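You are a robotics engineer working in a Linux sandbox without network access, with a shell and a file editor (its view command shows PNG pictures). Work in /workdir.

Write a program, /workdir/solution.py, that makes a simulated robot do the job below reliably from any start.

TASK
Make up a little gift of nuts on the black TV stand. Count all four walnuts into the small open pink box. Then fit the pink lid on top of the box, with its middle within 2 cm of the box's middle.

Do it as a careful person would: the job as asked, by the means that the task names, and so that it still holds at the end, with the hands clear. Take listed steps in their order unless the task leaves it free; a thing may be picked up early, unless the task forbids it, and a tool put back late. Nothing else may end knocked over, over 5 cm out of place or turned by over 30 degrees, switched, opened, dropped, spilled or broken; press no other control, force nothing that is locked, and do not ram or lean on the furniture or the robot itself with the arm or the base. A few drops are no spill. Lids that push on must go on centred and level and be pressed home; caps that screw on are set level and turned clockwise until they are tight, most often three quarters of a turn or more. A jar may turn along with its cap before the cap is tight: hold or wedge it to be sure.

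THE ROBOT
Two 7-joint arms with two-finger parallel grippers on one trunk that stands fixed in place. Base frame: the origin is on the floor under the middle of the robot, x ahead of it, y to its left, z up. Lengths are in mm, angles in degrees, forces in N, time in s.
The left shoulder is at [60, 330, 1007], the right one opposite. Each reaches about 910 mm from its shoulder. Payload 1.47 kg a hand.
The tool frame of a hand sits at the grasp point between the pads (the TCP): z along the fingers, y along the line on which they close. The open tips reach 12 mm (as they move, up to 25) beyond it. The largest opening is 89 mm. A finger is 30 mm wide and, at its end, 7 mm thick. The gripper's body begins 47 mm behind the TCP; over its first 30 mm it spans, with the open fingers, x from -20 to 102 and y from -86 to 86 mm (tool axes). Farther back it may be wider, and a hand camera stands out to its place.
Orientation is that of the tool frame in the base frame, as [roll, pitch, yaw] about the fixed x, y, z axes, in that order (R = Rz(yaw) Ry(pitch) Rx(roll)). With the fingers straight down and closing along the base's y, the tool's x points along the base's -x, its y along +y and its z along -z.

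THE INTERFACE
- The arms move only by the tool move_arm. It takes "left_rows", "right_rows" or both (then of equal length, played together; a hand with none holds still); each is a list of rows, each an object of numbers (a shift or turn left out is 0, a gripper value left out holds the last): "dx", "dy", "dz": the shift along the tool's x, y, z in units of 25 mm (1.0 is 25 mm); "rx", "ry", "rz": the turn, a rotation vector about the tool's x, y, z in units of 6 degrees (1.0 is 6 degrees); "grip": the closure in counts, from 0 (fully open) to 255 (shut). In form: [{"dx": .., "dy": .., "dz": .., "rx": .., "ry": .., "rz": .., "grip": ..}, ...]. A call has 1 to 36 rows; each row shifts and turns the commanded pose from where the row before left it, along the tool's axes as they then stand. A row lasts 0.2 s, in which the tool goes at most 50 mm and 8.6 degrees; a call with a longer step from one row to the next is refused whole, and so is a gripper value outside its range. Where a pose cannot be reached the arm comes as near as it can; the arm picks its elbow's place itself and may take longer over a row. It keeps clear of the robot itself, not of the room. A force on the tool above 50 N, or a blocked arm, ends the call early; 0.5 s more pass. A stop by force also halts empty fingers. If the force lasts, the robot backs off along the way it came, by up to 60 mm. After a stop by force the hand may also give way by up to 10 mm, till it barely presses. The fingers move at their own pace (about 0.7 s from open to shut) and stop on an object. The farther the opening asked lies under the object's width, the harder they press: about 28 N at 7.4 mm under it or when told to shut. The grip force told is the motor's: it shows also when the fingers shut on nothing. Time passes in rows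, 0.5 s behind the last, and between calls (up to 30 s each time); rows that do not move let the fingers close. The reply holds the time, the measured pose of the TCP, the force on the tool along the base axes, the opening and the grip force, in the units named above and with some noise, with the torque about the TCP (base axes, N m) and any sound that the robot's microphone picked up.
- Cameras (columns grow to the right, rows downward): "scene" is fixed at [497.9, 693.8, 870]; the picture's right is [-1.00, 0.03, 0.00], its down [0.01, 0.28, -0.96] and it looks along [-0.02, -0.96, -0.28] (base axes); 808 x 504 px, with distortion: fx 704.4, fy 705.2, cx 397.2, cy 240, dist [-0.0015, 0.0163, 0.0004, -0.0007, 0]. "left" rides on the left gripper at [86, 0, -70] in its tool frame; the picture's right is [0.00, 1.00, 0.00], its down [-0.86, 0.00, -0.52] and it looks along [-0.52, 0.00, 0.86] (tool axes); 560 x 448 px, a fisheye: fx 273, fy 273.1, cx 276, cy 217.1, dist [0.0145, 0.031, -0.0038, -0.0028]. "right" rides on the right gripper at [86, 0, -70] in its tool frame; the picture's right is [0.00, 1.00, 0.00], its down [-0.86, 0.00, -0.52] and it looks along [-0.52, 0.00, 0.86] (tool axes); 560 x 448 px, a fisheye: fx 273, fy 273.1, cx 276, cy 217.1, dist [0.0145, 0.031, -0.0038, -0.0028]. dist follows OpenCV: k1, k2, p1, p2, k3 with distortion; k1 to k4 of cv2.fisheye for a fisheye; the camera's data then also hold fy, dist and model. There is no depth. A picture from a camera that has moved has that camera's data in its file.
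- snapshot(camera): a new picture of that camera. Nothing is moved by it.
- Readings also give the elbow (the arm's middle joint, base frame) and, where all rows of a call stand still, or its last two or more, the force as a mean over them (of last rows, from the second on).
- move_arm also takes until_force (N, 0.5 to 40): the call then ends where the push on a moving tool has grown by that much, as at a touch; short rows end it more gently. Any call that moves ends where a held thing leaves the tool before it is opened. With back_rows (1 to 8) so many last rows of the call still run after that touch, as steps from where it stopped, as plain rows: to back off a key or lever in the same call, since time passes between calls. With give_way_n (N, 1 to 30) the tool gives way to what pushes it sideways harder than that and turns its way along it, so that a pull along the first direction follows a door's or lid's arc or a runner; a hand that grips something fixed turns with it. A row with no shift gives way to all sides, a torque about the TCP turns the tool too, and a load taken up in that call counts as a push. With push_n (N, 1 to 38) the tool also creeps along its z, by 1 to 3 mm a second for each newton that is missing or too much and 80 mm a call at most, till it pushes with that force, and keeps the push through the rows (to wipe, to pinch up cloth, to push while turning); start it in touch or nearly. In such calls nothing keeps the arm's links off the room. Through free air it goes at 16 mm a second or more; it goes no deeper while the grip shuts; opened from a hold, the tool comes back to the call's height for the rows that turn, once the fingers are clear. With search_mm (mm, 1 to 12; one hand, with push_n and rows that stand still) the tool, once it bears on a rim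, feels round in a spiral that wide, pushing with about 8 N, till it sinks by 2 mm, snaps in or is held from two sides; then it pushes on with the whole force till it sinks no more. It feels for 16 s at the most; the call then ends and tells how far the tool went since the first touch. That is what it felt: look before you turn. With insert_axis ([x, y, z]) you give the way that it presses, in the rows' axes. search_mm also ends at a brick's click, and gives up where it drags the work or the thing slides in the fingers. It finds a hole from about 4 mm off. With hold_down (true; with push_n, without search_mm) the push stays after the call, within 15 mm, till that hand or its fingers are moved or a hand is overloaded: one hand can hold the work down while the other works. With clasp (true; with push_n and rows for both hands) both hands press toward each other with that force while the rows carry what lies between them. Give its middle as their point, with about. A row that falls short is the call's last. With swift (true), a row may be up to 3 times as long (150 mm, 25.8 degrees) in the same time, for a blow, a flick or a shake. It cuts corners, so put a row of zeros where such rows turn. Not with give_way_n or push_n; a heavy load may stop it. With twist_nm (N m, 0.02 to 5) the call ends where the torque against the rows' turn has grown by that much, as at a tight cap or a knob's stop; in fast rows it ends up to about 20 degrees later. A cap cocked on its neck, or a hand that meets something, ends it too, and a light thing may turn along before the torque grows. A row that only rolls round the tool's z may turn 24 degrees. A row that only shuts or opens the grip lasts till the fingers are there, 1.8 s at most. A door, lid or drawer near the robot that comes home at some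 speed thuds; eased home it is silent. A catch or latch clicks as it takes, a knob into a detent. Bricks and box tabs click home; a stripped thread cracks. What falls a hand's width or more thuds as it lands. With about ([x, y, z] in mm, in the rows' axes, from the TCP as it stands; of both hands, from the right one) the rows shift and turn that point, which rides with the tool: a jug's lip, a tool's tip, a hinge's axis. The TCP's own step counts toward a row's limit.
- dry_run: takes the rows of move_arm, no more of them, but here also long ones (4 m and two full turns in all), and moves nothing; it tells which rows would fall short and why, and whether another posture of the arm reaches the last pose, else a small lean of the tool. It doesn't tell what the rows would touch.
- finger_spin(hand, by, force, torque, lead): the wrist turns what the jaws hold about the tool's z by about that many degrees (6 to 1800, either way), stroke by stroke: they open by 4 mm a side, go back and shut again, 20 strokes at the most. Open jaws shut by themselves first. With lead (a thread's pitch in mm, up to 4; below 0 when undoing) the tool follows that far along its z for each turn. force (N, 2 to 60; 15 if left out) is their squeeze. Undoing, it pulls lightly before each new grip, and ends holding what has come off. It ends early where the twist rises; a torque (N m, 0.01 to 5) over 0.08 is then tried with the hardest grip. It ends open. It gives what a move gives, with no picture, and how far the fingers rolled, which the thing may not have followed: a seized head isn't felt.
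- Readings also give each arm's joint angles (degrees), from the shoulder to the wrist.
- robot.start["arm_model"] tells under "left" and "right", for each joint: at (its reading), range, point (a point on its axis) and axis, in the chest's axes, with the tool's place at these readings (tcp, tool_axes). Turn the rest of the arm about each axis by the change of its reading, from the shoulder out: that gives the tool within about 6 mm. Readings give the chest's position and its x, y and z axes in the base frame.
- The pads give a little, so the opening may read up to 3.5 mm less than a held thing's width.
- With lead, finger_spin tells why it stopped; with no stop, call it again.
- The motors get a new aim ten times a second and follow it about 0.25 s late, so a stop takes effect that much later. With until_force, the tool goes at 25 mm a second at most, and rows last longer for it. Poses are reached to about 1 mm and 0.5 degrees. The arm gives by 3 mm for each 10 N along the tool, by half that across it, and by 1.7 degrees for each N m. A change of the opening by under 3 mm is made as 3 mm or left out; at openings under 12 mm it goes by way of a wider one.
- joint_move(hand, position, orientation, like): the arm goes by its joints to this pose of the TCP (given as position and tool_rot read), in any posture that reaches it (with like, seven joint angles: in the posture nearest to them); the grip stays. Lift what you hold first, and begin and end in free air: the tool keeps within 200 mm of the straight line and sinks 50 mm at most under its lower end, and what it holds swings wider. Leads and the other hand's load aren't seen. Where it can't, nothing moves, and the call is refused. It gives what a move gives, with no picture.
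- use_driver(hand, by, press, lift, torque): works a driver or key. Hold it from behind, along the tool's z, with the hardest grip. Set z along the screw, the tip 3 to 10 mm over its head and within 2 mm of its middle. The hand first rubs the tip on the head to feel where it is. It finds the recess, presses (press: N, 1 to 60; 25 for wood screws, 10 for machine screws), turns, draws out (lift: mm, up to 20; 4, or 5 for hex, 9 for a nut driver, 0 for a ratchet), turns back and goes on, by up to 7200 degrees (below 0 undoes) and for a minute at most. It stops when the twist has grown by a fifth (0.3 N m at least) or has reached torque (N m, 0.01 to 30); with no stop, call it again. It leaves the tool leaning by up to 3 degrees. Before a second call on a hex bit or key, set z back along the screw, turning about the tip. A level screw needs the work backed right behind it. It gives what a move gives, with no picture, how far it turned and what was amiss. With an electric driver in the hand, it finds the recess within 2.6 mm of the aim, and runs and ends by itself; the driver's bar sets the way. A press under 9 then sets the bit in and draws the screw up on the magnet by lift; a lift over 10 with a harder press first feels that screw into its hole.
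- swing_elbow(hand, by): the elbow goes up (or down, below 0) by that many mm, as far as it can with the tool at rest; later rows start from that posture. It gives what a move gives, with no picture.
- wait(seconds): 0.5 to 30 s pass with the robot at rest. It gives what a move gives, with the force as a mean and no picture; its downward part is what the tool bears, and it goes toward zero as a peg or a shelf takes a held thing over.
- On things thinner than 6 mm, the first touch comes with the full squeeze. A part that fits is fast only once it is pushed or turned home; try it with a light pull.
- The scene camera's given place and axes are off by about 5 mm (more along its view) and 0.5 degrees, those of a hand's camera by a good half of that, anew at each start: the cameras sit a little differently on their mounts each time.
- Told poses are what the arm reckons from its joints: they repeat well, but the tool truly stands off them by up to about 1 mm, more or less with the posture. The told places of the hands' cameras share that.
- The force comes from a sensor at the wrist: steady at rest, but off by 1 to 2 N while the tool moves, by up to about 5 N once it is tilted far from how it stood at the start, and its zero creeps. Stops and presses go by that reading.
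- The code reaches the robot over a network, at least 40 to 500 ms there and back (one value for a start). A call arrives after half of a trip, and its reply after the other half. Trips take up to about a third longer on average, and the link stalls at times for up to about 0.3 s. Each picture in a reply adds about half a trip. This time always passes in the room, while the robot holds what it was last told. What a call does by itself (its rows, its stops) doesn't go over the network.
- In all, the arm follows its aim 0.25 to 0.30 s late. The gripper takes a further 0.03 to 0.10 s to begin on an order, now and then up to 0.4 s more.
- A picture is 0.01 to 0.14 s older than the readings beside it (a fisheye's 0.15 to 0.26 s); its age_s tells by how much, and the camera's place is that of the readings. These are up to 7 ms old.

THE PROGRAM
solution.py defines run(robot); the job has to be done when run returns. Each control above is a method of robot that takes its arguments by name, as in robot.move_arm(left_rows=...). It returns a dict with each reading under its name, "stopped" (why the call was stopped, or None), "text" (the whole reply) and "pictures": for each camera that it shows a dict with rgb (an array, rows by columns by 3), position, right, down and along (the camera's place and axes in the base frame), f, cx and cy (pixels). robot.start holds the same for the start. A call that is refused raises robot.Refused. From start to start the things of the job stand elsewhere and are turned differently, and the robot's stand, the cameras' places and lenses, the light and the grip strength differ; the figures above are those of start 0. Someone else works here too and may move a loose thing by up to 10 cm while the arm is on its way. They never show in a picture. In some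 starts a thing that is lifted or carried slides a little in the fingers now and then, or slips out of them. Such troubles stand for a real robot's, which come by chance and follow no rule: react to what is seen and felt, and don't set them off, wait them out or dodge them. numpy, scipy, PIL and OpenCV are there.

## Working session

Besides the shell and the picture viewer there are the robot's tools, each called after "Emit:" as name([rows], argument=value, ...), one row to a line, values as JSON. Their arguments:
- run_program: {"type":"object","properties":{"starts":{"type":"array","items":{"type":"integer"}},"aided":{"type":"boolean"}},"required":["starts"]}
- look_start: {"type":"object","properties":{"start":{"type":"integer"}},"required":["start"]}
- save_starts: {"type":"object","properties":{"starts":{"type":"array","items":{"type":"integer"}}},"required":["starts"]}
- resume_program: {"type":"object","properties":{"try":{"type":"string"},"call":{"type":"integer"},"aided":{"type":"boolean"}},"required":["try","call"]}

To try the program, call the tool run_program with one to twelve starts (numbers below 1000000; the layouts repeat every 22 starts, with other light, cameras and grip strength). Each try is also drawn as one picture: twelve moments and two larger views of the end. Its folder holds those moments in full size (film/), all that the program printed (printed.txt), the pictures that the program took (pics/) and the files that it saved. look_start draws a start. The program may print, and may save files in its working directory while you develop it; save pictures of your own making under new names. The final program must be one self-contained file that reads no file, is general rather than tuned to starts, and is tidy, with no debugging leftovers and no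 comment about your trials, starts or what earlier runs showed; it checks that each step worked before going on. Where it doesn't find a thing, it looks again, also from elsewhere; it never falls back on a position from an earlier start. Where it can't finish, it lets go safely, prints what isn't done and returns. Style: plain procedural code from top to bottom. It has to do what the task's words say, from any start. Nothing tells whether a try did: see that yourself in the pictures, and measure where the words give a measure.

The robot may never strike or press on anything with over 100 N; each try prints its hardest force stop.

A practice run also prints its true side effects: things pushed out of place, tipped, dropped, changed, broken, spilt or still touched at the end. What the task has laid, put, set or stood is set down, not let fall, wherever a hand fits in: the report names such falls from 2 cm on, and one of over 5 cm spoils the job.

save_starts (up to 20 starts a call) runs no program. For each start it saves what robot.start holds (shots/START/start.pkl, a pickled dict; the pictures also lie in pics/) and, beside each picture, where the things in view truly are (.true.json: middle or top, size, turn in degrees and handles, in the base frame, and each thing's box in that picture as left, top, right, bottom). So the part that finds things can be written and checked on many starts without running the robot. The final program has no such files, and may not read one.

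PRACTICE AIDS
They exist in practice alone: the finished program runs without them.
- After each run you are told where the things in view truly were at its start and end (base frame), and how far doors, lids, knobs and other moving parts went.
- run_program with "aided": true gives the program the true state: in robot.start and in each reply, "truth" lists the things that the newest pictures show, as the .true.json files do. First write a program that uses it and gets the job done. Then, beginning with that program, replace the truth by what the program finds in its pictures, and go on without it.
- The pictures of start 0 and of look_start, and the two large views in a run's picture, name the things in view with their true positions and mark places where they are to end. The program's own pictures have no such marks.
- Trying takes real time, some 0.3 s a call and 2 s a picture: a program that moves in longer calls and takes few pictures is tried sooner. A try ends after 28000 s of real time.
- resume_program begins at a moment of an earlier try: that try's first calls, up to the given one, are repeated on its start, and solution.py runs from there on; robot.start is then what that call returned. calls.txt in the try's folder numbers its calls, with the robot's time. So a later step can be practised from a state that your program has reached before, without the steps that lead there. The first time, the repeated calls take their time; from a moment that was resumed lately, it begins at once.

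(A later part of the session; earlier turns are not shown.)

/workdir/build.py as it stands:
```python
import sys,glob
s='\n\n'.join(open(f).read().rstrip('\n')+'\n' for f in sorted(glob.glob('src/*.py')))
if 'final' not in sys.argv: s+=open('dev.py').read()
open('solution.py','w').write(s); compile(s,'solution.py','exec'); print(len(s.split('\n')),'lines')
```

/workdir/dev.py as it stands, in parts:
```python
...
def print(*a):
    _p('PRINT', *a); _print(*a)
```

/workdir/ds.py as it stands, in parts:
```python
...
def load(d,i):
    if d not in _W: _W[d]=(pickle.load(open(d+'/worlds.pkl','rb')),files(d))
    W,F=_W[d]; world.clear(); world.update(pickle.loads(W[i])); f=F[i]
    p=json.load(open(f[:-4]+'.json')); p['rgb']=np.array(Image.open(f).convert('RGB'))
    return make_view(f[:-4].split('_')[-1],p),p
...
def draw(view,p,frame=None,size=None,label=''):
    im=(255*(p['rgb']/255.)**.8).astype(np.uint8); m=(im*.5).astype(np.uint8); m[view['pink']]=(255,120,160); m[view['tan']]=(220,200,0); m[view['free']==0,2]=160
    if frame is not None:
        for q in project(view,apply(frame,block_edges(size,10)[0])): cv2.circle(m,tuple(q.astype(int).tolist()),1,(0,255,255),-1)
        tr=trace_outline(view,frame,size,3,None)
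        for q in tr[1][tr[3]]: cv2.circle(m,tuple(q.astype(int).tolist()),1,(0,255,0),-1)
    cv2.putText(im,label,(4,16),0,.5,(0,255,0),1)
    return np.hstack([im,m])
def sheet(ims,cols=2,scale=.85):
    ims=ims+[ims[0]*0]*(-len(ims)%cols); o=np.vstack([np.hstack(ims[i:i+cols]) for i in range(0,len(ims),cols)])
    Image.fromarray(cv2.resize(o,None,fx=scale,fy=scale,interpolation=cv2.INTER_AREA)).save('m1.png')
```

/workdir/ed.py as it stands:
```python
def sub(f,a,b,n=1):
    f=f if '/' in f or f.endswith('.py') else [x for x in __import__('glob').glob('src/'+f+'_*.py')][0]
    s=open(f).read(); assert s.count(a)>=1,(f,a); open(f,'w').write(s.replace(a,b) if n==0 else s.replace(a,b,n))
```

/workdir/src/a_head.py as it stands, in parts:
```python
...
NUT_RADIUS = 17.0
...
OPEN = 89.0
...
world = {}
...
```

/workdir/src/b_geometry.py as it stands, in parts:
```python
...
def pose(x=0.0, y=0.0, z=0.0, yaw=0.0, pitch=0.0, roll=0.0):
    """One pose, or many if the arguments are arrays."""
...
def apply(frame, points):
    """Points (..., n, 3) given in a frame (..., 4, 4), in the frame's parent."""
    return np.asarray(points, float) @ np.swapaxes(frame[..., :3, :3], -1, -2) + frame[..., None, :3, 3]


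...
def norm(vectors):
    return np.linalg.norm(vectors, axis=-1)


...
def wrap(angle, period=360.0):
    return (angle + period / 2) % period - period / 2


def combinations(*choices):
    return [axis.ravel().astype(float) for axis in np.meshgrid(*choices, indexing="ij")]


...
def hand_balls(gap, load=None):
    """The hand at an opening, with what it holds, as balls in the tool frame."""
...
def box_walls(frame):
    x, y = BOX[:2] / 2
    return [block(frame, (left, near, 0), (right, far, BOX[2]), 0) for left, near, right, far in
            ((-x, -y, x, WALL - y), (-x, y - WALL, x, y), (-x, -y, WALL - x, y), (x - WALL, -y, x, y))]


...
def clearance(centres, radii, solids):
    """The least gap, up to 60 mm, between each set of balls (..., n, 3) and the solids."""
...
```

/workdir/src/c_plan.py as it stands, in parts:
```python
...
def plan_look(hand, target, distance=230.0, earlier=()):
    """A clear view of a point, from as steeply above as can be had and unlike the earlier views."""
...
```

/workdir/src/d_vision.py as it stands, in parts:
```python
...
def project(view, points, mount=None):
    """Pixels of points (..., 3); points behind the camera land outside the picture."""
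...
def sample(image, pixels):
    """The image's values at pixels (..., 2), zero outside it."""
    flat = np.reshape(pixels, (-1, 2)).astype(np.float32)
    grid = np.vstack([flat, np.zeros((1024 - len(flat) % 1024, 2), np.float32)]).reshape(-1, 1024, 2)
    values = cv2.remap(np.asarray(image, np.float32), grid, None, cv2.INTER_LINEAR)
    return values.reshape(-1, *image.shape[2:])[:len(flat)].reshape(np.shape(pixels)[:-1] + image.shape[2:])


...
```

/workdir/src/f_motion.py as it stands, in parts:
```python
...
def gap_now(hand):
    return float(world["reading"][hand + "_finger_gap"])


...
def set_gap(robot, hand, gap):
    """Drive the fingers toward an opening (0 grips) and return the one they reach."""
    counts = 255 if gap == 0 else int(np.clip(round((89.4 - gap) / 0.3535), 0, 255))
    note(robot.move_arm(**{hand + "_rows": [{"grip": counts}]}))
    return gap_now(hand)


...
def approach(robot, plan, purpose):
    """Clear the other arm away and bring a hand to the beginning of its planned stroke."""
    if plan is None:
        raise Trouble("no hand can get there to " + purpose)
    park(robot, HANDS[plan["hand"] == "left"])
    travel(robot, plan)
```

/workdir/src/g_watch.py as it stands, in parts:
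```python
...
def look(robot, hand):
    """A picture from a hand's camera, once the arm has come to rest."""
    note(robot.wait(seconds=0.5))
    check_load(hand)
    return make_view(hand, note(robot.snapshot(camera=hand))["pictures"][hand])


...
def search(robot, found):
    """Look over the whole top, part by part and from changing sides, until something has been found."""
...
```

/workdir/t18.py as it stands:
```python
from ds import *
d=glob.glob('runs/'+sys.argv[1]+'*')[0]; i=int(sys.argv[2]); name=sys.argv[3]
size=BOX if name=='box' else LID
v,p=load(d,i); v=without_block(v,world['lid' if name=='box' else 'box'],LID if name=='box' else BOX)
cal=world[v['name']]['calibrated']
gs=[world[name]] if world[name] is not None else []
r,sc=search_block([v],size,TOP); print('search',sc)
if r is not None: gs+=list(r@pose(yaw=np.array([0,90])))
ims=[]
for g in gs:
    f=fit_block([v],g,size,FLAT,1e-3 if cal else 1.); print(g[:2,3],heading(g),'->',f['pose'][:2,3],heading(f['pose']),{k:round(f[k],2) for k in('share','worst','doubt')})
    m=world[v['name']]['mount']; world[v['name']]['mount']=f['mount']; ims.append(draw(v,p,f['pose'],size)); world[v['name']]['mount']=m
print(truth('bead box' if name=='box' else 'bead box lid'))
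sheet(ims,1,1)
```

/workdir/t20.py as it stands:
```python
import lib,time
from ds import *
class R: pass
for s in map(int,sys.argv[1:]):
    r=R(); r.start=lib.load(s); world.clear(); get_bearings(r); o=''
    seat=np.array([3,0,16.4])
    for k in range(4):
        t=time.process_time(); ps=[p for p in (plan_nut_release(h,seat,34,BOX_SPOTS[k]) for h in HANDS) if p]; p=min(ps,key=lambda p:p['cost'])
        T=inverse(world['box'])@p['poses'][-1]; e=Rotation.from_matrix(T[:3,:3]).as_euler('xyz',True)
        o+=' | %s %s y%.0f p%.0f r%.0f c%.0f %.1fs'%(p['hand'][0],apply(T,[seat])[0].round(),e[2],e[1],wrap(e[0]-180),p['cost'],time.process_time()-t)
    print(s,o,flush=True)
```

```bash
cd /workdir && grep -B11 "PRINT Setback: the walnut is not" runs/013_start14/log.txt | grep  "look #\|move\|share\|track_nuts\|approach" | cut -c1-220; grep -h "nut_share" runs/01[23]*/log.txt | awk '{print $4}' | sort | uniq -c | head -12
```

```text
 201.4     = look #23 (653.8 -36.8 569.8 | y170.1 p46.0 r-179.9) 
 201.4     = track_nuts [714.7 -48.4 487. ]d[0.7 0.6 0. ] inbox 0 
 205.8     = move False 5 want [707.  -47.1 502.5] at (706.5 -47.8 502.9 | y170.0 p46.0 r180.0) F [0.8, 0.2, -1.0] gap 52.1  
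 206.9     = look #24 (706.4 -48.0 502.8 | y170.1 p46.0 r-179.9) 
 206.9     = nut_share 0.58 
 210.2     = move False  want [653.9 -37.7 569.6] at (653.4 -37.2 569.5 | y170.1 p46.0 r-179.9) F [0.9, 0.4, -0.8] gap 52.1  
 213.7     = look #25 (653.5 -37.2 569.3 | y170.1 p46.0 r-179.9) 
 213.7     = track_nuts [714.9 -48.6 487.1]d[0.9 0.4 0.1] inbox 0 
 218.1     = move False 5 want [707.1 -47.3 502.6] at (707.5 -47.8 503.4 | y170.1 p46.0 r180.0) F [0.9, 0.5, -0.6] gap 52.1  
 219.2     = look #26 (707.1 -48.0 503.0 | y170.1 p46.0 r-179.9) 
 219.2     = nut_share 0.59 
 222.3     = move False  want [654.  -37.9 569.7] at (654.6 -37.9 570.0 | y170.1 p46.0 r-179.9) F [0.9, 0.5, -0.8] gap 52.1  
 225.9     = look #27 (654.1 -38.3 569.7 | y170.1 p46.0 r-179.9) 
 225.9     = track_nuts [715.  -48.7 487.2]d[1.  0.3 0.2] inbox 0 
 230.3     = move False 5 want [707.2 -47.4 502.7] at (706.8 -46.3 503.2 | y170.1 p46.0 r-179.9) F [0.9, 0.7, -1.3] gap 52.1  
 231.4     = look #28 (706.6 -46.5 503.1 | y170.1 p46.0 r-179.9) 
 231.4     = nut_share 0.31 
 234.5     = move False  want [654.1 -38.  569.8] at (654.7 -38.2 569.8 | y170.1 p46.0 r-179.9) F [1.6, 0.5, -0.9] gap 52.1  
      1 0.31
      1 0.58
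      1 0.59
      1 0.65
      1 0.77
      1 0.87
      1 0.95
      7 0.98
      2 0.99
     68 1.00
```

```bash
cd /workdir && cat > t21.py <<'E'
from ds import *
ims=[]
for a in sys.argv[1:]:
    d,i=a.split(':'); v,p=load(glob.glob('runs/'+d+'*')[0],int(i)); ims.append(draw(v,p,label=a))
sheet(ims,2,.75)
E
python t21.py 013_start14:23 013_start14:24 013_start14:28 013_start14:30 013_start13:28 013_start13:29; python t18.py 013_start13 28 lid | cut -c1-170; python t21.py 013_start14:23 013_start14:24 013_start14:28 013_start14:30 013_start13:28 013_start13:29
```

```text
search 0.0
[{'name': 'bead box lid', 'centre': [561.0, 223.0, 468.0], 'size': [90.0, 80.0, 16.0], 'yaw': 124.0, 'tilt': 0, 'foot_top_z': [460.0, 476.0]}]Traceback (most recent call last):
  File "/workdir/t18.py", line 14, in <module>
    sheet(ims,1,1)
    ~~~~~^^^^^^^^^
  File "/workdir/ds.py", line 26, in sheet
    ims=ims+[ims[0]*0]*(-len(ims)%cols); o=np.vstack([np.hstack(ims[i:i+cols]) for i in range(0,len(ims),cols)])
             ~~~^^^
IndexError: list index out of range
```

View /workdir/m1.png

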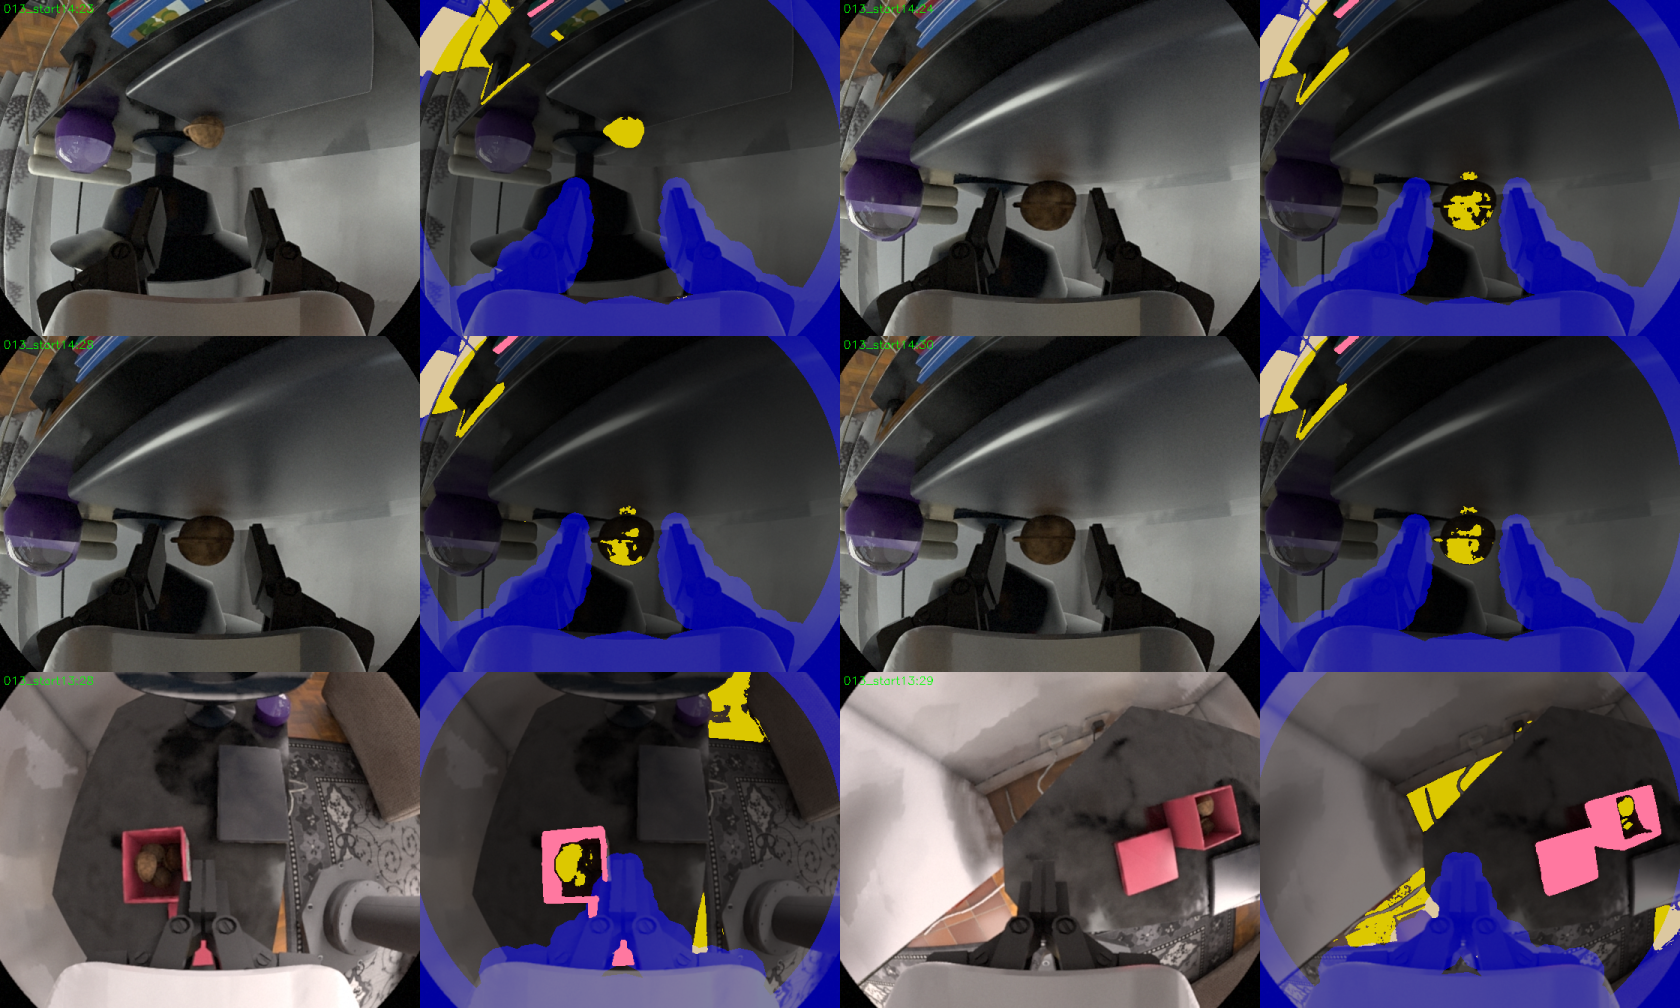

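```bash
cd /workdir && for s in 21 18; do n=$(grep -n "> box_nut" runs/013_start$s/log.txt | sed -n 2p | cut -d: -f1); tail -n +$n runs/013_start$s/log.txt | grep -v "plan_route\|track_nuts\|track lid" | cut -c1-150 | head -$((s==21?12:13)); echo; done
cat > t22.py <<'E'
from ds import *
import re
rows=[]
for d in sorted(glob.glob('runs/01[123]*')):
    L=open(d+'/log.txt').read().split('\n'); seat=None
    for k,l in enumerate(L):
        m=re.search(r'seat \[(.*?)\]',l)
        if m: seat=np.array(m.group(1).split(),float)
        if 'nut_share' in l:
            i=int(re.search(r'#(\d+)',L[k-1]).group(1)); v,p=load(d,i)
            x, y = combinations(np.linspace(-8, 8, 7), np.linspace(-8, 8, 7))
            c=sample(v['rgb'],project(v,apply(v["tool"], [seat]) + np.stack([x, y], 1) @ v["frame"][:3, :2].T))
            r,g,b=np.median(c,0); rows.append((r,r/b,(g-b)/(r-b),np.mean(c[:,0]>1.3*c[:,2]+2)))
rows=np.array(rows); np.set_printoptions(precision=2); print(len(rows)); print(np.percentile(rows,[0,5,50,95,100],axis=0))
E
python t22.py
```

```text
 128.0   > box_nut left
 128.0     > approach put a walnut into the box left cost 19 end (535.5 -99.2 514.4 | y91.9 p-0.0 r180.0)
 136.8     = look #12 (535.5 -99.3 590.2 | y91.9 p0.0 r-179.8) 
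 136.8     = track box True (532.5 -91.5 460.0 | y17.1 p-0.0 r0.0) TRUE [534.0, -91.0, 498.0] y16.0 t0 
 142.4     = move False 3 want [ 535.2 -100.2  514.4] at (535.3 -100.3 514.0 | y91.9 p-0.2 r179.8) F [-0.4, 0.1, 0.1] gap 33.2  
 143.9     = look #13 (535.3 -100.5 514.3 | y91.9 p-0.2 r179.8) 
 143.9     = track box False (532.5 -91.5 460.0 | y17.1 p-0.0 r0.0) TRUE [533.0, -91.0, 498.0] y16.0 t0 
 146.1     = set_gap 39 -> 38.8 
 148.6     = move False  want [ 535.2 -100.2  590.4] at (535.0 -98.7 589.5 | y92.2 p0.2 r179.9) F [-0.2, 0.0, -0.5] gap 38.8  
 150.6     = set_gap 16 -> 16.0 
 152.0   = look #14 (535.0 -98.8 589.2 | y92.2 p0.2 r179.9) 
 152.0   = track box True (531.7 -100.7 460.0 | y20.5 p-0.0 r0.0) TRUE [533.0, -101.0, 498.0] y20.0 t0 

 110.8   > box_nut left
 110.8     > approach put a walnut into the box left cost 33 end (627.4 177.5 519.4 | y36.4 p-20.0 r180.0)
 119.8     = look #12 (616.9 170.2 589.3 | y36.6 p-19.9 r180.0) 
 119.8     = track box False (620.6 172.5 460.0 | y126.4 p0.0 r-0.0) TRUE [620.0, 172.0, 498.0] y127.0 t0 
 119.8     > approach have a look left cost 7 end (541.8 143.8 640.8 | y20.0 p-45.0 r180.0)
 123.1     = look #13 (541.7 144.1 640.9 | y20.2 p-45.0 r179.7) 
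 123.1     = track box True (621.3 173.2 460.0 | y126.6 p0.0 r-0.0) TRUE [620.0, 172.0, 498.0] y127.0 t0 
 123.1     > approach put a walnut into the box left cost 33 end (627.4 177.5 519.4 | y36.4 p-20.0 r180.0)
 129.9     = move True 3 want [628.  178.2 519.4] at (627.6 178.5 522.6 | y36.3 p-20.2 r-179.6) F [-0.1, -0.1, 0.4] gap 35.5 stopped in row 20 (left h
 131.7     = move False  want [618.1 170.9 589.4] at (618.4 171.1 589.5 | y36.4 p-19.7 r-179.8) F [0.2, 0.0, -0.6] gap 35.5  
 131.7     > approach put a walnut into the box left cost 24 end (613.5 163.7 526.9 | y36.6 p-10.0 r170.0)
 139.6     = look #14 (605.6 164.8 589.6 | y36.8 p-10.0 r170.1) 
 139.6     = track box True (620.4 172.4 460.0 | y126.4 p0.0 r-0.0) TRUE [620.0, 172.0, 498.0] y127.0 t0 

105
[[ 25.23   1.9    0.44   1.  ]
 [ 39.85   1.95   0.46   1.  ]
 [ 74.39   2.09   0.48   1.  ]
 [136.84   2.57   0.51   1.  ]
 [159.02   3.14   0.53   1.  ]]
```

```bash
cd /workdir && cat > /tmp/e.py <<'E'
from ed import sub
sub('d', '''    view["tan"] = (red > 1.42 * blue + 4) & (hue > 0.25) & (hue < 0.72) & (red > 30)
''', '''    view["brown"] = (red > 1.42 * blue + 4) & (hue > 0.25) & (hue < 0.72)
    view["tan"] = view["brown"] & (red > 24)
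''')
sub('e', '''    return sample(view["tan"], project(view, points)).mean()''', '''    return sample(view["brown"], project(view, points)).mean()''')
sub('c', '''(38, 44, 51, 58, 64))''', '''(41, 46, 52, 58, 63))''')
sub('c', '''0.3 * (level - 38)''', '''0.3 * (level - 41)''')
sub('c', '''hand_balls(gap + 2, [(*seat, NUT_RADIUS)]), opened''', '''hand_balls(gap + 7, [(*seat, NUT_RADIUS)]), opened''')
sub('a', '''[(9, 14, 38), (-9, -14, 38), (-9, 14, 51), (9, -14, 51)]''', '''[(9, 15, 41), (-9, -15, 41), (-9, 15, 52), (9, -15, 52)]''')
sub('c', '''    balls = hand_balls(gap_now(hand), world[hand]["load"]) + (0, 0, 0, 8)
''', '''    load = world[hand]["load"]
    balls = hand_balls(OPEN if load is None else gap_now(hand), load) + (0, 0, 0, 8)
''')
sub('g', '''def look_at(robot, hand, target, earlier=(), distance=230.0):
    approach(robot, plan_look(hand, target, distance, earlier), "have a look")
    return look(robot, hand)
''', '''def look_from(robot, plan):
    """Go to a viewpoint and take a picture, with empty fingers opened out of the way."""
    approach(robot, plan, "have a look")
    if world[plan["hand"]]["load"] is None and gap_now(plan["hand"]) < 80:
        set_gap(robot, plan["hand"], OPEN)
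    return look(robot, plan["hand"])


def look_at(robot, hand, target, earlier=(), distance=230.0):
    return look_from(robot, plan_look(hand, target, distance, earlier))
''')
sub('g', '''            approach(robot, plan, "have a look")
            views.append(look(robot, plan["hand"]))
''', '''            views.append(look_from(robot, plan))
''')
sub('h', '''    hand, planned = plan["hand"], pose(*nut["at"])
''', '''    hand, planned = plan["hand"], pose(*nut["at"])
''')
sub('h', '''(46 if world["boxed"] < 2 else 56)''', '''(48 if world["boxed"] < 2 else 56)''')
E
python /tmp/e.py && python build.py && python t20.py 0 2 3 8 5 16
```

```text
1820 lines
0  | l [ 0. 15. 46.] y90 p0 r0 c26 2.9s | l [  0. -10.  46.] y90 p0 r0 c28 2.7s | l [-6. 15. 52.] y90 p0 r10 c15 2.4s | l [  0. -10.  46.] y90 p0 r0 c21 2.6s
2  | l [ 6.  0. 63.] y-90 p-34 r10 c89 1.4s | l [  4. -10.  58.] y-75 p-34 r0 c82 1.2s | l [ 4.  0. 63.] y-90 p-34 r10 c79 1.3s | l [  6. -15.  63.] y-90 p-34 r10 c62 1.2s
3  | l [ 0.  5. 46.] y90 p20 r0 c47 2.4s | l [  0. -10.  46.] y90 p20 r0 c42 2.3s | l [-6. 10. 52.] y90 p20 r10 c32 2.5s | l [ -0. -15.  52.] y-90 p-27 r-0 c30 2.3s
8  | l [ 6. 10. 52.] y90 p20 r-10 c58 0.9s | l [ 0. -5. 58.] y-90 p-34 r0 c79 0.9s | l [ 4.  5. 58.] y-90 p-20 r10 c61 0.9s | l [  6. -10.  58.] y-90 p-27 r10 c53 0.8s
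5  | l [ 0.  4. 46.] y90 p20 r0 c46 2.5s | l [  0. -10.  46.] y90 p20 r0 c43 2.4s | l [ 0. 10. 52.] y90 p20 r0 c36 2.6s | l [  3. -10.  52.] y-75 p-20 r0 c29 2.3s
16  | l [ 6. 10. 52.] y90 p20 r-10 c44 2.5s | l [  0. -10.  52.] y-90 p-20 r-0 c50 2.3s | l [-6. 10. 52.] y90 p20 r10 c35 2.4s | l [  3. -10.  52.] y-75 p-20 r0 c28 2.0s
```

```bash
cd /workdir && cat > t23.py <<'E'
from ds import *
np.set_printoptions(precision=1)
for yaw in (90,75):
  for g in (33,35.5):
    for k in (2,4,6):
        b=hand_balls(g+k); T=pose(0,0,np.array([38,40,42,44,46,48,52]),yaw,0,180)@pose(0,0,-16.4)
        print(yaw,g,k,clearance(apply(T,b[:,:3]),b[:,3],box_walls(np.eye(4))))
E
python t23.py
```

```text
90 33 2 [0.7 2.2 2.8 3.8 5.  6.3 6.7]
90 33 4 [0.7 1.3 2.  3.  4.3 5.5 5.7]
90 33 6 [0.  0.4 1.2 2.4 3.8 4.5 4.7]
90 35.5 2 [0.8 1.1 1.8 2.9 4.2 5.2 5.5]
90 35.5 4 [-0.2  0.2  1.   2.2  3.6  4.2  4.5]
90 35.5 6 [-1.2 -0.7  0.3  1.6  3.2  3.2  3.6]
75 33 2 [0.6 0.9 1.6 2.6 4.  5.  5.2]
75 33 4 [-0.3  0.   0.8  2.   3.4  4.   4.2]
75 33 6 [-1.3 -0.8  0.1  1.4  3.   3.1  3.3]
75 35.5 2 [-0.6 -0.2  0.6  1.8  3.3  3.8  4. ]
75 35.5 4 [-1.5 -1.  -0.   1.3  2.8  2.8  3.1]
75 35.5 6 [-2.5 -1.8 -0.7  0.8  1.8  1.8  2.2]
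```

```bash
cd /workdir && cat > /tmp/e.py <<'E'
from ed import sub
sub('c', '''(41, 46, 52, 58, 63))''', '''(43, 48, 53, 58, 62))''')
sub('c', '''    shares = (1, 0.65, 0.3, 0, -0.4)
''', '')
sub('c', '''                                                shares, shares, (43''', '''                                                (1, 0.6, 0, -0.6), (0.95, 0.7, 0.4, 0, -0.4, -0.8), (43''')
sub('c', '''    costs = (1.5 * np.maximum(level - spot[2], 0) + 0.3 * (level - 41) + 1.5 * norm(offset[:, :2] - spot[:2])
             + 0.006 * tilt ** 2 + 0.2 * np.abs(side))
''', '''    costs = (0.1 * np.maximum(level - spot[2], 0) ** 2 + 0.5 * (level - 43) + 1.5 * norm(offset[:, :2] - spot[:2])
             + 0.006 * tilt ** 2 + 0.2 * np.abs(side) + 0.6 * np.abs(wrap(yaw - 90, 180)))
''')
sub('a', '''[(9, 15, 41), (-9, -15, 41), (-9, 15, 52), (9, -15, 52)]''', '''[(9, 15, 43), (-9, -15, 43), (-9, 15, 53), (9, -15, 53)]''')
sub('h', '''(48 if world["boxed"] < 2 else 56)''', '''(49 if world["boxed"] < 2 else 57)''')
E
python /tmp/e.py && python build.py && python t20.py 0 2 3 8 5 16
```

```text
1819 lines
0  | l [ 0. 14. 43.] y90 p0 r0 c17 1.8s | l [ -0. -10.  43.] y90 p0 r0 c18 1.7s | l [ 0. 14. 43.] y90 p0 r0 c17 1.3s | l [ -0. -10.  43.] y90 p0 r0 c18 1.3s
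2  | l [ 5.  0. 62.] y-90 p-34 r10 c96 1.5s | l [ -0. -14.  62.] y-90 p-42 r0 c90 1.5s | l [ 5.  0. 62.] y-90 p-34 r10 c76 1.5s | l [  5. -14.  62.] y-90 p-34 r10 c56 1.4s
3  | l [ 0.  6. 48.] y90 p20 r0 c42 2.8s | l [ -0. -14.  48.] y-90 p-20 r-0 c33 2.6s | l [ 0. 11. 53.] y90 p20 r0 c38 2.4s | l [ -0. -14.  48.] y-90 p-20 r-0 c30 2.5s
8  | l [ 5. 11. 58.] y90 p20 r-10 c66 0.9s | l [ 0. -6. 58.] y-90 p-34 r0 c79 0.9s | l [ 5.  6. 58.] y-90 p-20 r10 c57 0.9s | l [  5. -10.  58.] y-90 p-27 r10 c48 0.8s
5  | l [ 0.  6. 48.] y90 p20 r0 c41 2.2s | l [ -0. -14.  48.] y-90 p-20 r0 c32 2.2s | l [ 0. 11. 53.] y90 p20 r0 c37 2.3s | l [ -0. -14.  48.] y-90 p-20 r0 c30 2.1s
16  | l [ 0.  0. 48.] y-90 p-20 r-0 c44 1.9s | l [  0. -11.  48.] y-90 p-20 r-0 c35 1.8s | r [ 0. 11. 53.] y90 p20 r0 c40 1.9s | l [  5. -14.  58.] y-90 p-20 r10 c30 1.8s
```

Emit:
run_program(starts=[101,102,103,104,105,106,107,108,109,110,111,112], aided=true)

```text
start 101: the program ran to its end; ended at 332 s after 203 calls; force stops 0; side effects: none; picture: runs/014_start101/film.png
truly, at the start (base frame, mm): walnut middle [643.0, -49.0, 487.0], turned -135.0 degrees; bead box middle [649.0, 171.0, 498.0], turned -55.0 degrees; walnut middle [580.0, -42.0, 487.0], turned -135.0 degrees; walnut middle [615.0, 21.0, 487.0], turned -135.0 degrees; walnut middle [559.0, 35.0, 487.0], turned -135.0 degrees; bead box lid middle [565.0, 311.0, 468.0], turned 156.0 degrees; pedestal bowl middle [747.0, -129.0, 537.0], turned -69.0 degrees; glass paperweight middle [639.0, -186.0, 491.0], turned -69.0 degrees; tablet case middle [598.0, -4.0, 466.0], turned -61.0 degrees; old telephone handset middle [729.0, -275.0, 504.0], turned -57.0 degrees; slim telephone middle [729.0, -275.0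, 475.0], turned -57.0 degrees
truly, at the end (base frame, mm): bead box middle [656.0, 169.0, 498.0], turned -55.0 degrees; bead box lid middle [658.0, 169.0, 532.0], turned 125.0 degrees; keepsake plaque middle [55.0, 689.0, 1094.0], turned -49.0 degrees
truly, parts that move: disc tray slides from 0 (shut) to 135 (open) mm: 0 at the start, 0 to 0 on the way, 0 at the end; disc player play button slides from 0 (shut) to 2 (open) mm: -0 at the start, -0 to -0 on the way, -0 at the end; disc player eject button slides from 0 (shut) to 2 (open) mm: -0 at the start, -0 to -0 on the way, -0 at the end
Done: the walnuts are in the box and the lid is pressed home.

start 102: the program ran to its end; ended at 428 s after 240 calls; force stops 0; side effects: none; picture: runs/014_start102/film.png
truly, at the start (base frame, mm): walnut middle [714.0, -49.0, 487.0], turned -135.0 degrees; bead box middle [570.0, 211.0, 498.0], turned -154.0 degrees; walnut middle [651.0, -42.0, 487.0], turned -135.0 degrees; walnut middle [686.0, 21.0, 487.0], turned -135.0 degrees; walnut middle [639.0, 45.0, 487.0], turned 19.0 degrees; bead box lid middle [687.0, 304.0, 468.0], turned 75.0 degrees; glass paperweight middle [710.0, -187.0, 491.0], turned -69.0 degrees; pedestal bowl middle [818.0, -129.0, 537.0], turned -69.0 degrees; tablet case middle [669.0, -4.0, 466.0], turned -61.0 degrees; old telephone handset middle [799.0, -275.0, 504.0], turned -57.0 degrees; slim telephone middle [799.0, -275.0, 475.0], turned -57.0 degrees
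truly, at the end (base frame, mm): bead box middle [575.0, 209.0, 498.0], turned -155.0 degrees; bead box lid middle [577.0, 208.0, 532.0], turned 25.0 degrees; small photo frame middle [250.0, 629.0, 1096.0], turned -45.0 degrees; keepsake plaque middle [126.0, 689.0, 1094.0], turned -49.0 degrees
truly, parts that move: disc tray slides from 0 (shut) to 135 (open) mm: 0 at the start, 0 to 0 on the way, 0 at the end
Setback: the lid is not where it was.
Done: the walnuts are in the box and the lid is pressed home.

start 103: the program ran to its end; ended at 425 s after 240 calls; force stops 0; side effects: none; picture: runs/014_start103/film.png
truly, at the start (base frame, mm): walnut middle [679.0, -155.0, 487.0], turned -135.0 degrees; bead box middle [655.0, 230.0, 498.0], turned 22.0 degrees; walnut middle [615.0, -148.0, 487.0], turned -135.0 degrees; walnut middle [651.0, -85.0, 487.0], turned -135.0 degrees; walnut middle [590.0, -102.0, 487.0], turned 136.0 degrees; bead box lid middle [528.0, 134.0, 468.0], turned 159.0 degrees; glass paperweight middle [674.0, -292.0, 491.0], turned -69.0 degrees; tablet case middle [633.0, -110.0, 466.0], turned -61.0 degrees; pedestal bowl middle [783.0, -235.0, 537.0], turned -69.0 degrees; old telephone handset middle [764.0, -381.0, 504.0], turned -57.0 degrees
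truly, at the end (base frame, mm): bead box middle [664.0, 236.0, 498.0], turned 22.0 degrees; bead box lid middle [665.0, 236.0, 532.0], turned -158.0 degrees
truly, parts that move: disc player eject button slides from 0 (shut) to 2 (open) mm: -0 at the start, -0 to -0 on the way, -0 at the end; disc tray slides from 0 (shut) to 135 (open) mm: 0 at the start, 0 to 0 on the way, 0 at the end
Done: the walnuts are in the box and the lid is pressed home.

start 104: the program ran to its end; ended at 254 s after 157 calls; force stops 0; side effects: none; picture: runs/014_start104/film.png
truly, at the start (base frame, mm): walnut middle [679.0, -155.0, 487.0], turned -135.0 degrees; bead box middle [686.0, 51.0, 498.0], turned -93.0 degrees; walnut middle [615.0, -148.0, 487.0], turned -135.0 degrees; walnut middle [651.0, -85.0, 487.0], turned -135.0 degrees; walnut middle [594.0, -71.0, 487.0], turned -135.0 degrees; bead box lid middle [602.0, 157.0, 468.0], turned -127.0 degrees; pedestal bowl middle [783.0, -235.0, 537.0], turned -69.0 degrees; glass paperweight middle [674.0, -292.0, 491.0], turned -69.0 degrees; old telephone handset middle [764.0, -381.0, 504.0], turned -57.0 degrees; tablet case middle [633.0, -110.0, 466.0], turned -61.0 degrees; slim telephone middle [764.0, -381.0, 475.0], turned -57.0 degrees
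truly, at the end (base frame, mm): walnut middle [679.0, -155.0, 487.0], turned -135.0 degrees; bead box middle [686.0, 54.0, 498.0], turned -94.0 degrees; walnut middle [615.0, -148.0, 487.0], turned -135.0 degrees; walnut middle [647.0, -84.0, 487.0], turned -131.0 degrees; walnut middle [700.0, 39.0, 479.0], turned -139.0 degrees; bead box lid middle [602.0, 157.0, 468.0], turned -127.0 degrees; small photo frame middle [215.0, 523.0, 1096.0], turned -45.0 degrees
truly, parts that move: disc tray slides from 0 (shut) to 135 (open) mm: 0 at the start, 0 to 0 on the way, 0 at the end
Setback: the left arm was stopped on its way: stopped (left hand): the arm was blocked; the commanded pose is now the measured one.
Setback: the left arm was stopped on its way: stopped (left hand): the arm was blocked; the commanded pose is now the measured one.
Setback: the left arm was stopped on its way: stopped (left hand): the arm was blocked; the commanded pose is now the measured one.
Setback: the left arm was stopped on its way: stopped (left hand): the arm was blocked; the commanded pose is now the measured one.
Setback: the left arm was stopped on its way: stopped (left hand): the arm was blocked; the commanded pose is now the measured one.
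Not done: 1 of 4 walnuts are in the box, and the lid is not fitted.

start 105: the program ran to its end; ended at 320 s after 210 calls; force stops 0; side effects: none; picture: runs/014_start105/film.png
truly, at the start (base frame, mm): walnut middle [643.0, -120.0, 487.0], turned -135.0 degrees; bead box middle [496.0, 162.0, 498.0], turned 95.0 degrees; walnut middle [580.0, -113.0, 487.0], turned -135.0 degrees; walnut middle [615.0, -49.0, 487.0], turned -135.0 degrees; walnut middle [549.0, -29.0, 487.0], turned 147.0 degrees; bead box lid middle [579.0, 244.0, 468.0], turned 43.0 degrees; glass paperweight middle [639.0, -257.0, 491.0], turned -69.0 degrees; pedestal bowl middle [747.0, -199.0, 537.0], turned -69.0 degrees; tablet case middle [598.0, -75.0, 466.0], turned -61.0 degrees; old telephone handset middle [729.0, -346.0, 504.0], turned -57.0 degrees; slim telephone middle [729.0, -346.0, 475.0], turned -57.0 degrees
truly, at the end (base frame, mm): bead box middle [488.0, 170.0, 498.0], turned 93.0 degrees; bead box lid middle [489.0, 171.0, 532.0], turned 93.0 degrees; small photo frame middle [180.0, 559.0, 1096.0], turned -45.0 degrees
truly, parts that move: disc tray slides from 0 (shut) to 135 (open) mm: 0 at the start, 0 to 0 on the way, 0 at the end
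Done: the walnuts are in the box and the lid is pressed home.

start 106: the program ran to its end; ended at 320 s after 209 calls; force stops 0; side effects: none; picture: runs/014_start106/film.png
truly, at the start (base frame, mm): walnut middle [643.0, -120.0, 487.0], turned -135.0 degrees; bead box middle [620.0, 172.0, 498.0], turned 127.0 degrees; walnut middle [580.0, -113.0, 487.0], turned -135.0 degrees; walnut middle [615.0, -49.0, 487.0], turned -135.0 degrees; walnut middle [538.0, -40.0, 487.0], turned -114.0 degrees; bead box lid middle [499.0, 221.0, 468.0], turned -95.0 degrees; glass paperweight middle [639.0, -257.0, 491.0], turned -69.0 degrees; pedestal bowl middle [747.0, -199.0, 537.0], turned -69.0 degrees; old telephone handset middle [729.0, -346.0, 504.0], turned -57.0 degrees; tablet case middle [598.0, -75.0, 466.0], turned -61.0 degrees; slim telephone middle [729.0, -346.0, 475.0], turned -57.0 degrees
truly, at the end (base frame, mm): bead box middle [627.0, 171.0, 498.0], turned 127.0 degrees; bead box lid middle [628.0, 171.0, 532.0], turned 127.0 degrees; small photo frame middle [180.0, 559.0, 1096.0], turned -45.0 degrees
truly, parts that move: disc tray slides from 0 (shut) to 135 (open) mm: 0 at the start, 0 to 0 on the way, 0 at the end
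Done: the walnuts are in the box and the lid is pressed home.

start 107: the program ran to its end; ended at 334 s after 209 calls; force stops 0; side effects: none; picture: runs/014_start107/film.png
truly, at the start (base frame, mm): walnut middle [643.0, -120.0, 487.0], turned -135.0 degrees; bead box middle [651.0, 92.0, 498.0], turned 51.0 degrees; walnut middle [580.0, -113.0, 487.0], turned -135.0 degrees; walnut middle [615.0, -49.0, 487.0], turned -135.0 degrees; walnut middle [568.0, -26.0, 487.0], turned 67.0 degrees; bead box lid middle [519.0, 72.0, 468.0], turned 140.0 degrees; glass paperweight middle [639.0, -257.0, 491.0], turned -69.0 degrees; pedestal bowl middle [747.0, -199.0, 537.0], turned -69.0 degrees; tablet case middle [598.0, -75.0, 466.0], turned -61.0 degrees; old telephone handset middle [729.0, -346.0, 504.0], turned -57.0 degrees; slim telephone middle [729.0, -346.0, 475.0], turned -57.0 degrees
truly, at the end (base frame, mm): bead box middle [654.0, 98.0, 498.0], turned 52.0 degrees; bead box lid middle [655.0, 98.0, 532.0], turned -128.0 degrees; small photo frame middle [180.0, 559.0, 1096.0], turned -45.0 degrees
truly, parts that move: disc tray slides from 0 (shut) to 135 (open) mm: 0 at the start, 0 to 0 on the way, 0 at the end
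Done: the walnuts are in the box and the lid is pressed home.

start 108: the program ran to its end; ended at 325 s after 187 calls; force stops 0; side effects: none; picture: runs/014_start108/film.png
truly, at the start (base frame, mm): walnut middle [643.0, -120.0, 487.0], turned -135.0 degrees; bead box middle [486.0, 236.0, 498.0], turned -58.0 degrees; walnut middle [580.0, -113.0, 487.0], turned -135.0 degrees; walnut middle [615.0, -49.0, 487.0], turned -135.0 degrees; walnut middle [569.0, -15.0, 487.0], turned 32.0 degrees; bead box lid middle [683.0, 164.0, 468.0], turned -10.0 degrees; glass paperweight middle [639.0, -257.0, 491.0], turned -69.0 degrees; pedestal bowl middle [747.0, -199.0, 537.0], turned -69.0 degrees; tablet case middle [598.0, -75.0, 466.0], turned -61.0 degrees; old telephone handset middle [729.0, -346.0, 504.0], turned -57.0 degrees; slim telephone middle [729.0, -346.0, 475.0], turned -57.0 degrees; book middle [656.0, -128.0, 335.0], turned 23.0 degrees
truly, at the end (base frame, mm): bead box middle [488.0, 246.0, 498.0], turned -59.0 degrees; bead box lid middle [489.0, 247.0, 532.0], turned 121.0 degrees; small photo frame middle [180.0, 559.0, 1096.0], turned -45.0 degrees
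truly, parts that move: disc tray slides from 0 (shut) to 135 (open) mm: 0 at the start, 0 to 0 on the way, 0 at the end
Done: the walnuts are in the box and the lid is pressed home.

start 109: the program ran to its end; ended at 302 s after 213 calls; force stops 0; side effects: none; picture: runs/014_start109/film.png
truly, at the start (base frame, mm): walnut middle [420.0, -340.0, 487.0], turned 180.0 degrees; bead box middle [534.0, -91.0, 498.0], turned 16.0 degrees; walnut middle [380.0, -290.0, 487.0], turned 180.0 degrees; walnut middle [450.0, -270.0, 487.0], turned 180.0 degrees; walnut middle [452.0, -218.0, 487.0], turned -45.0 degrees; bead box lid middle [673.0, -89.0, 468.0], turned 10.0 degrees; old telephone handset middle [320.0, -560.0, 504.0], turned -102.0 degrees; slim telephone middle [320.0, -560.0, 475.0], turned -102.0 degrees; glass paperweight middle [320.0, -434.0, 491.0], turned -114.0 degrees; pedestal bowl middle [437.0, -470.0, 537.0], turned -114.0 degrees
truly, at the end (base frame, mm): walnut middle [549.0, -107.0, 509.0], turned -135.0 degrees; bead box middle [542.0, -92.0, 498.0], turned 17.0 degrees; walnut middle [519.0, -83.0, 479.0], turned -163.0 degrees; walnut middle [543.0, -110.0, 479.0], turned 178.0 degrees; walnut middle [564.0, -85.0, 479.0], turned -73.0 degrees; bead box lid middle [543.0, -91.0, 532.0], turned 17.0 degrees; keepsake plaque middle [527.0, 598.0, 1094.0], turned -94.0 degrees; oak photo frame middle [549.0, 740.0, 1119.0], turned -90.0 degrees; pedestal bowl middle [437.0, -470.0, 537.0], turned -114.0 degrees; glass paperweight middle [320.0, -434.0, 491.0], turned -114.0 degrees; old telephone handset middle [320.0, -560.0, 504.0], turned -102.0 degrees
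truly, parts that move: disc tray slides from 0 (shut) to 135 (open) mm: 0 at the start, 0 to 0 on the way, 0 at the end; disc player play button slides from 0 (shut) to 2 (open) mm: -0 at the start, -0 to -0 on the way, -0 at the end
Done: the walnuts are in the box and the lid is pressed home.

start 110: the program ran to its end; ended at 119 s after 65 calls; force stops 0; side effects: none; picture: runs/014_start110/film.png
truly, at the start (base frame, mm): walnut middle [470.0, -290.0, 487.0], turned -180.0 degrees; bead box middle [569.0, -20.0, 498.0], turned 153.0 degrees; walnut middle [430.0, -240.0, 487.0], turned -180.0 degrees; walnut middle [500.0, -220.0, 487.0], turned -180.0 degrees; walnut middle [470.0, -170.0, 487.0], turned -180.0 degrees; bead box lid middle [707.0, 25.0, 468.0], turned 36.0 degrees; pedestal bowl middle [487.0, -420.0, 537.0], turned -114.0 degrees; glass paperweight middle [370.0, -384.0, 491.0], turned -114.0 degrees; tablet case middle [470.0, -226.0, 466.0], turned -106.0 degrees; old telephone handset middle [371.0, -510.0, 504.0], turned -102.0 degrees; slim telephone middle [371.0, -510.0, 475.0], turned -102.0 degrees; book middle [473.0, -304.0, 335.0], turned -22.0 degrees
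truly, at the end (base frame, mm): walnut middle [470.0, -290.0, 487.0], turned -180.0 degrees; bead box middle [568.0, -21.0, 498.0], turned 153.0 degrees; walnut middle [430.0, -240.0, 487.0], turned -180.0 degrees; walnut middle [500.0, -220.0, 487.0], turned -180.0 degrees; walnut middle [589.0, -24.0, 479.0], turned -100.0 degrees; bead box lid middle [707.0, 25.0, 468.0], turned 36.0 degrees; old telephone handset middle [371.0, -510.0, 504.0], turned -102.0 degrees; pedestal bowl middle [487.0, -420.0, 537.0], turned -114.0 degrees; glass paperweight middle [370.0, -384.0, 491.0], turned -114.0 degrees
Setback: there is no free way for the right arm.
Setback: there is no free way for the right arm.
Setback: there is no free way for the right arm.
Setback: there is no free way for the right arm.
Setback: there is no free way for the right arm.
Not done: 1 of 4 walnuts are in the box, and the lid is not fitted.

start 111: the program ran to its end; ended at 326 s after 207 calls; force stops 0; side effects: none; picture: runs/014_start111/film.png
truly, at the start (base frame, mm): walnut middle [679.0, -155.0, 487.0], turned -135.0 degrees; bead box middle [523.0, 198.0, 498.0], turned 47.0 degrees; walnut middle [615.0, -148.0, 487.0], turned -135.0 degrees; walnut middle [651.0, -85.0, 487.0], turned -135.0 degrees; walnut middle [594.0, -71.0, 487.0], turned -135.0 degrees; bead box lid middle [672.0, 185.0, 468.0], turned 139.0 degrees; glass paperweight middle [674.0, -292.0, 491.0], turned -69.0 degrees; pedestal bowl middle [783.0, -235.0, 537.0], turned -69.0 degrees; old telephone handset middle [764.0, -381.0, 504.0], turned -57.0 degrees; tablet case middle [633.0, -110.0, 466.0], turned -61.0 degrees; slim telephone middle [764.0, -381.0, 475.0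], turned -57.0 degrees
truly, at the end (base frame, mm): bead box middle [528.0, 192.0, 498.0], turned 48.0 degrees; bead box lid middle [529.0, 192.0, 532.0], turned -133.0 degrees
truly, parts that move: disc tray slides from 0 (shut) to 135 (open) mm: 0 at the start, 0 to 0 on the way, 0 at the end
Setback: the lid is not where it was.
Done: the walnuts are in the box and the lid is pressed home.

start 112: the program ran to its end; ended at 431 s after 265 calls; force stops 0; side effects: none; picture: runs/014_start112/film.png
truly, at the start (base frame, mm): walnut middle [679.0, -155.0, 487.0], turned -135.0 degrees; bead box middle [733.0, 188.0, 498.0], turned 71.0 degrees; walnut middle [615.0, -148.0, 487.0], turned -135.0 degrees; walnut middle [630.0, -44.0, 487.0], turned -97.0 degrees; walnut middle [588.0, -105.0, 487.0], turned 37.0 degrees; bead box lid middle [620.0, 113.0, 468.0], turned -117.0 degrees; glass paperweight middle [674.0, -292.0, 491.0], turned -69.0 degrees; pedestal bowl middle [783.0, -235.0, 537.0], turned -69.0 degrees; old telephone handset middle [764.0, -381.0, 504.0], turned -57.0 degrees; tablet case middle [633.0, -110.0, 466.0], turned -61.0 degrees; slim telephone middle [764.0, -381.0, 475.0], turned -57.0 degrees
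truly, at the end (base frame, mm): bead box middle [732.0, 182.0, 498.0], turned 48.0 degrees; bead box lid middle [733.0, 182.0, 532.0], turned -132.0 degrees; small photo frame middle [215.0, 523.0, 1096.0], turned -45.0 degrees
truly, parts that move: disc tray slides from 0 (shut) to 135 (open) mm: 0 at the start, 0 to 0 on the way, 0 at the end; disc player play button slides from 0 (shut) to 2 (open) mm: -0 at the start, -0 to -0 on the way, -0 at the end; disc player eject button slides from 0 (shut) to 2 (open) mm: -0 at the start, -0 to -0 on the way, -0 at the end
Done: the walnuts are in the box and the lid is pressed home.
```

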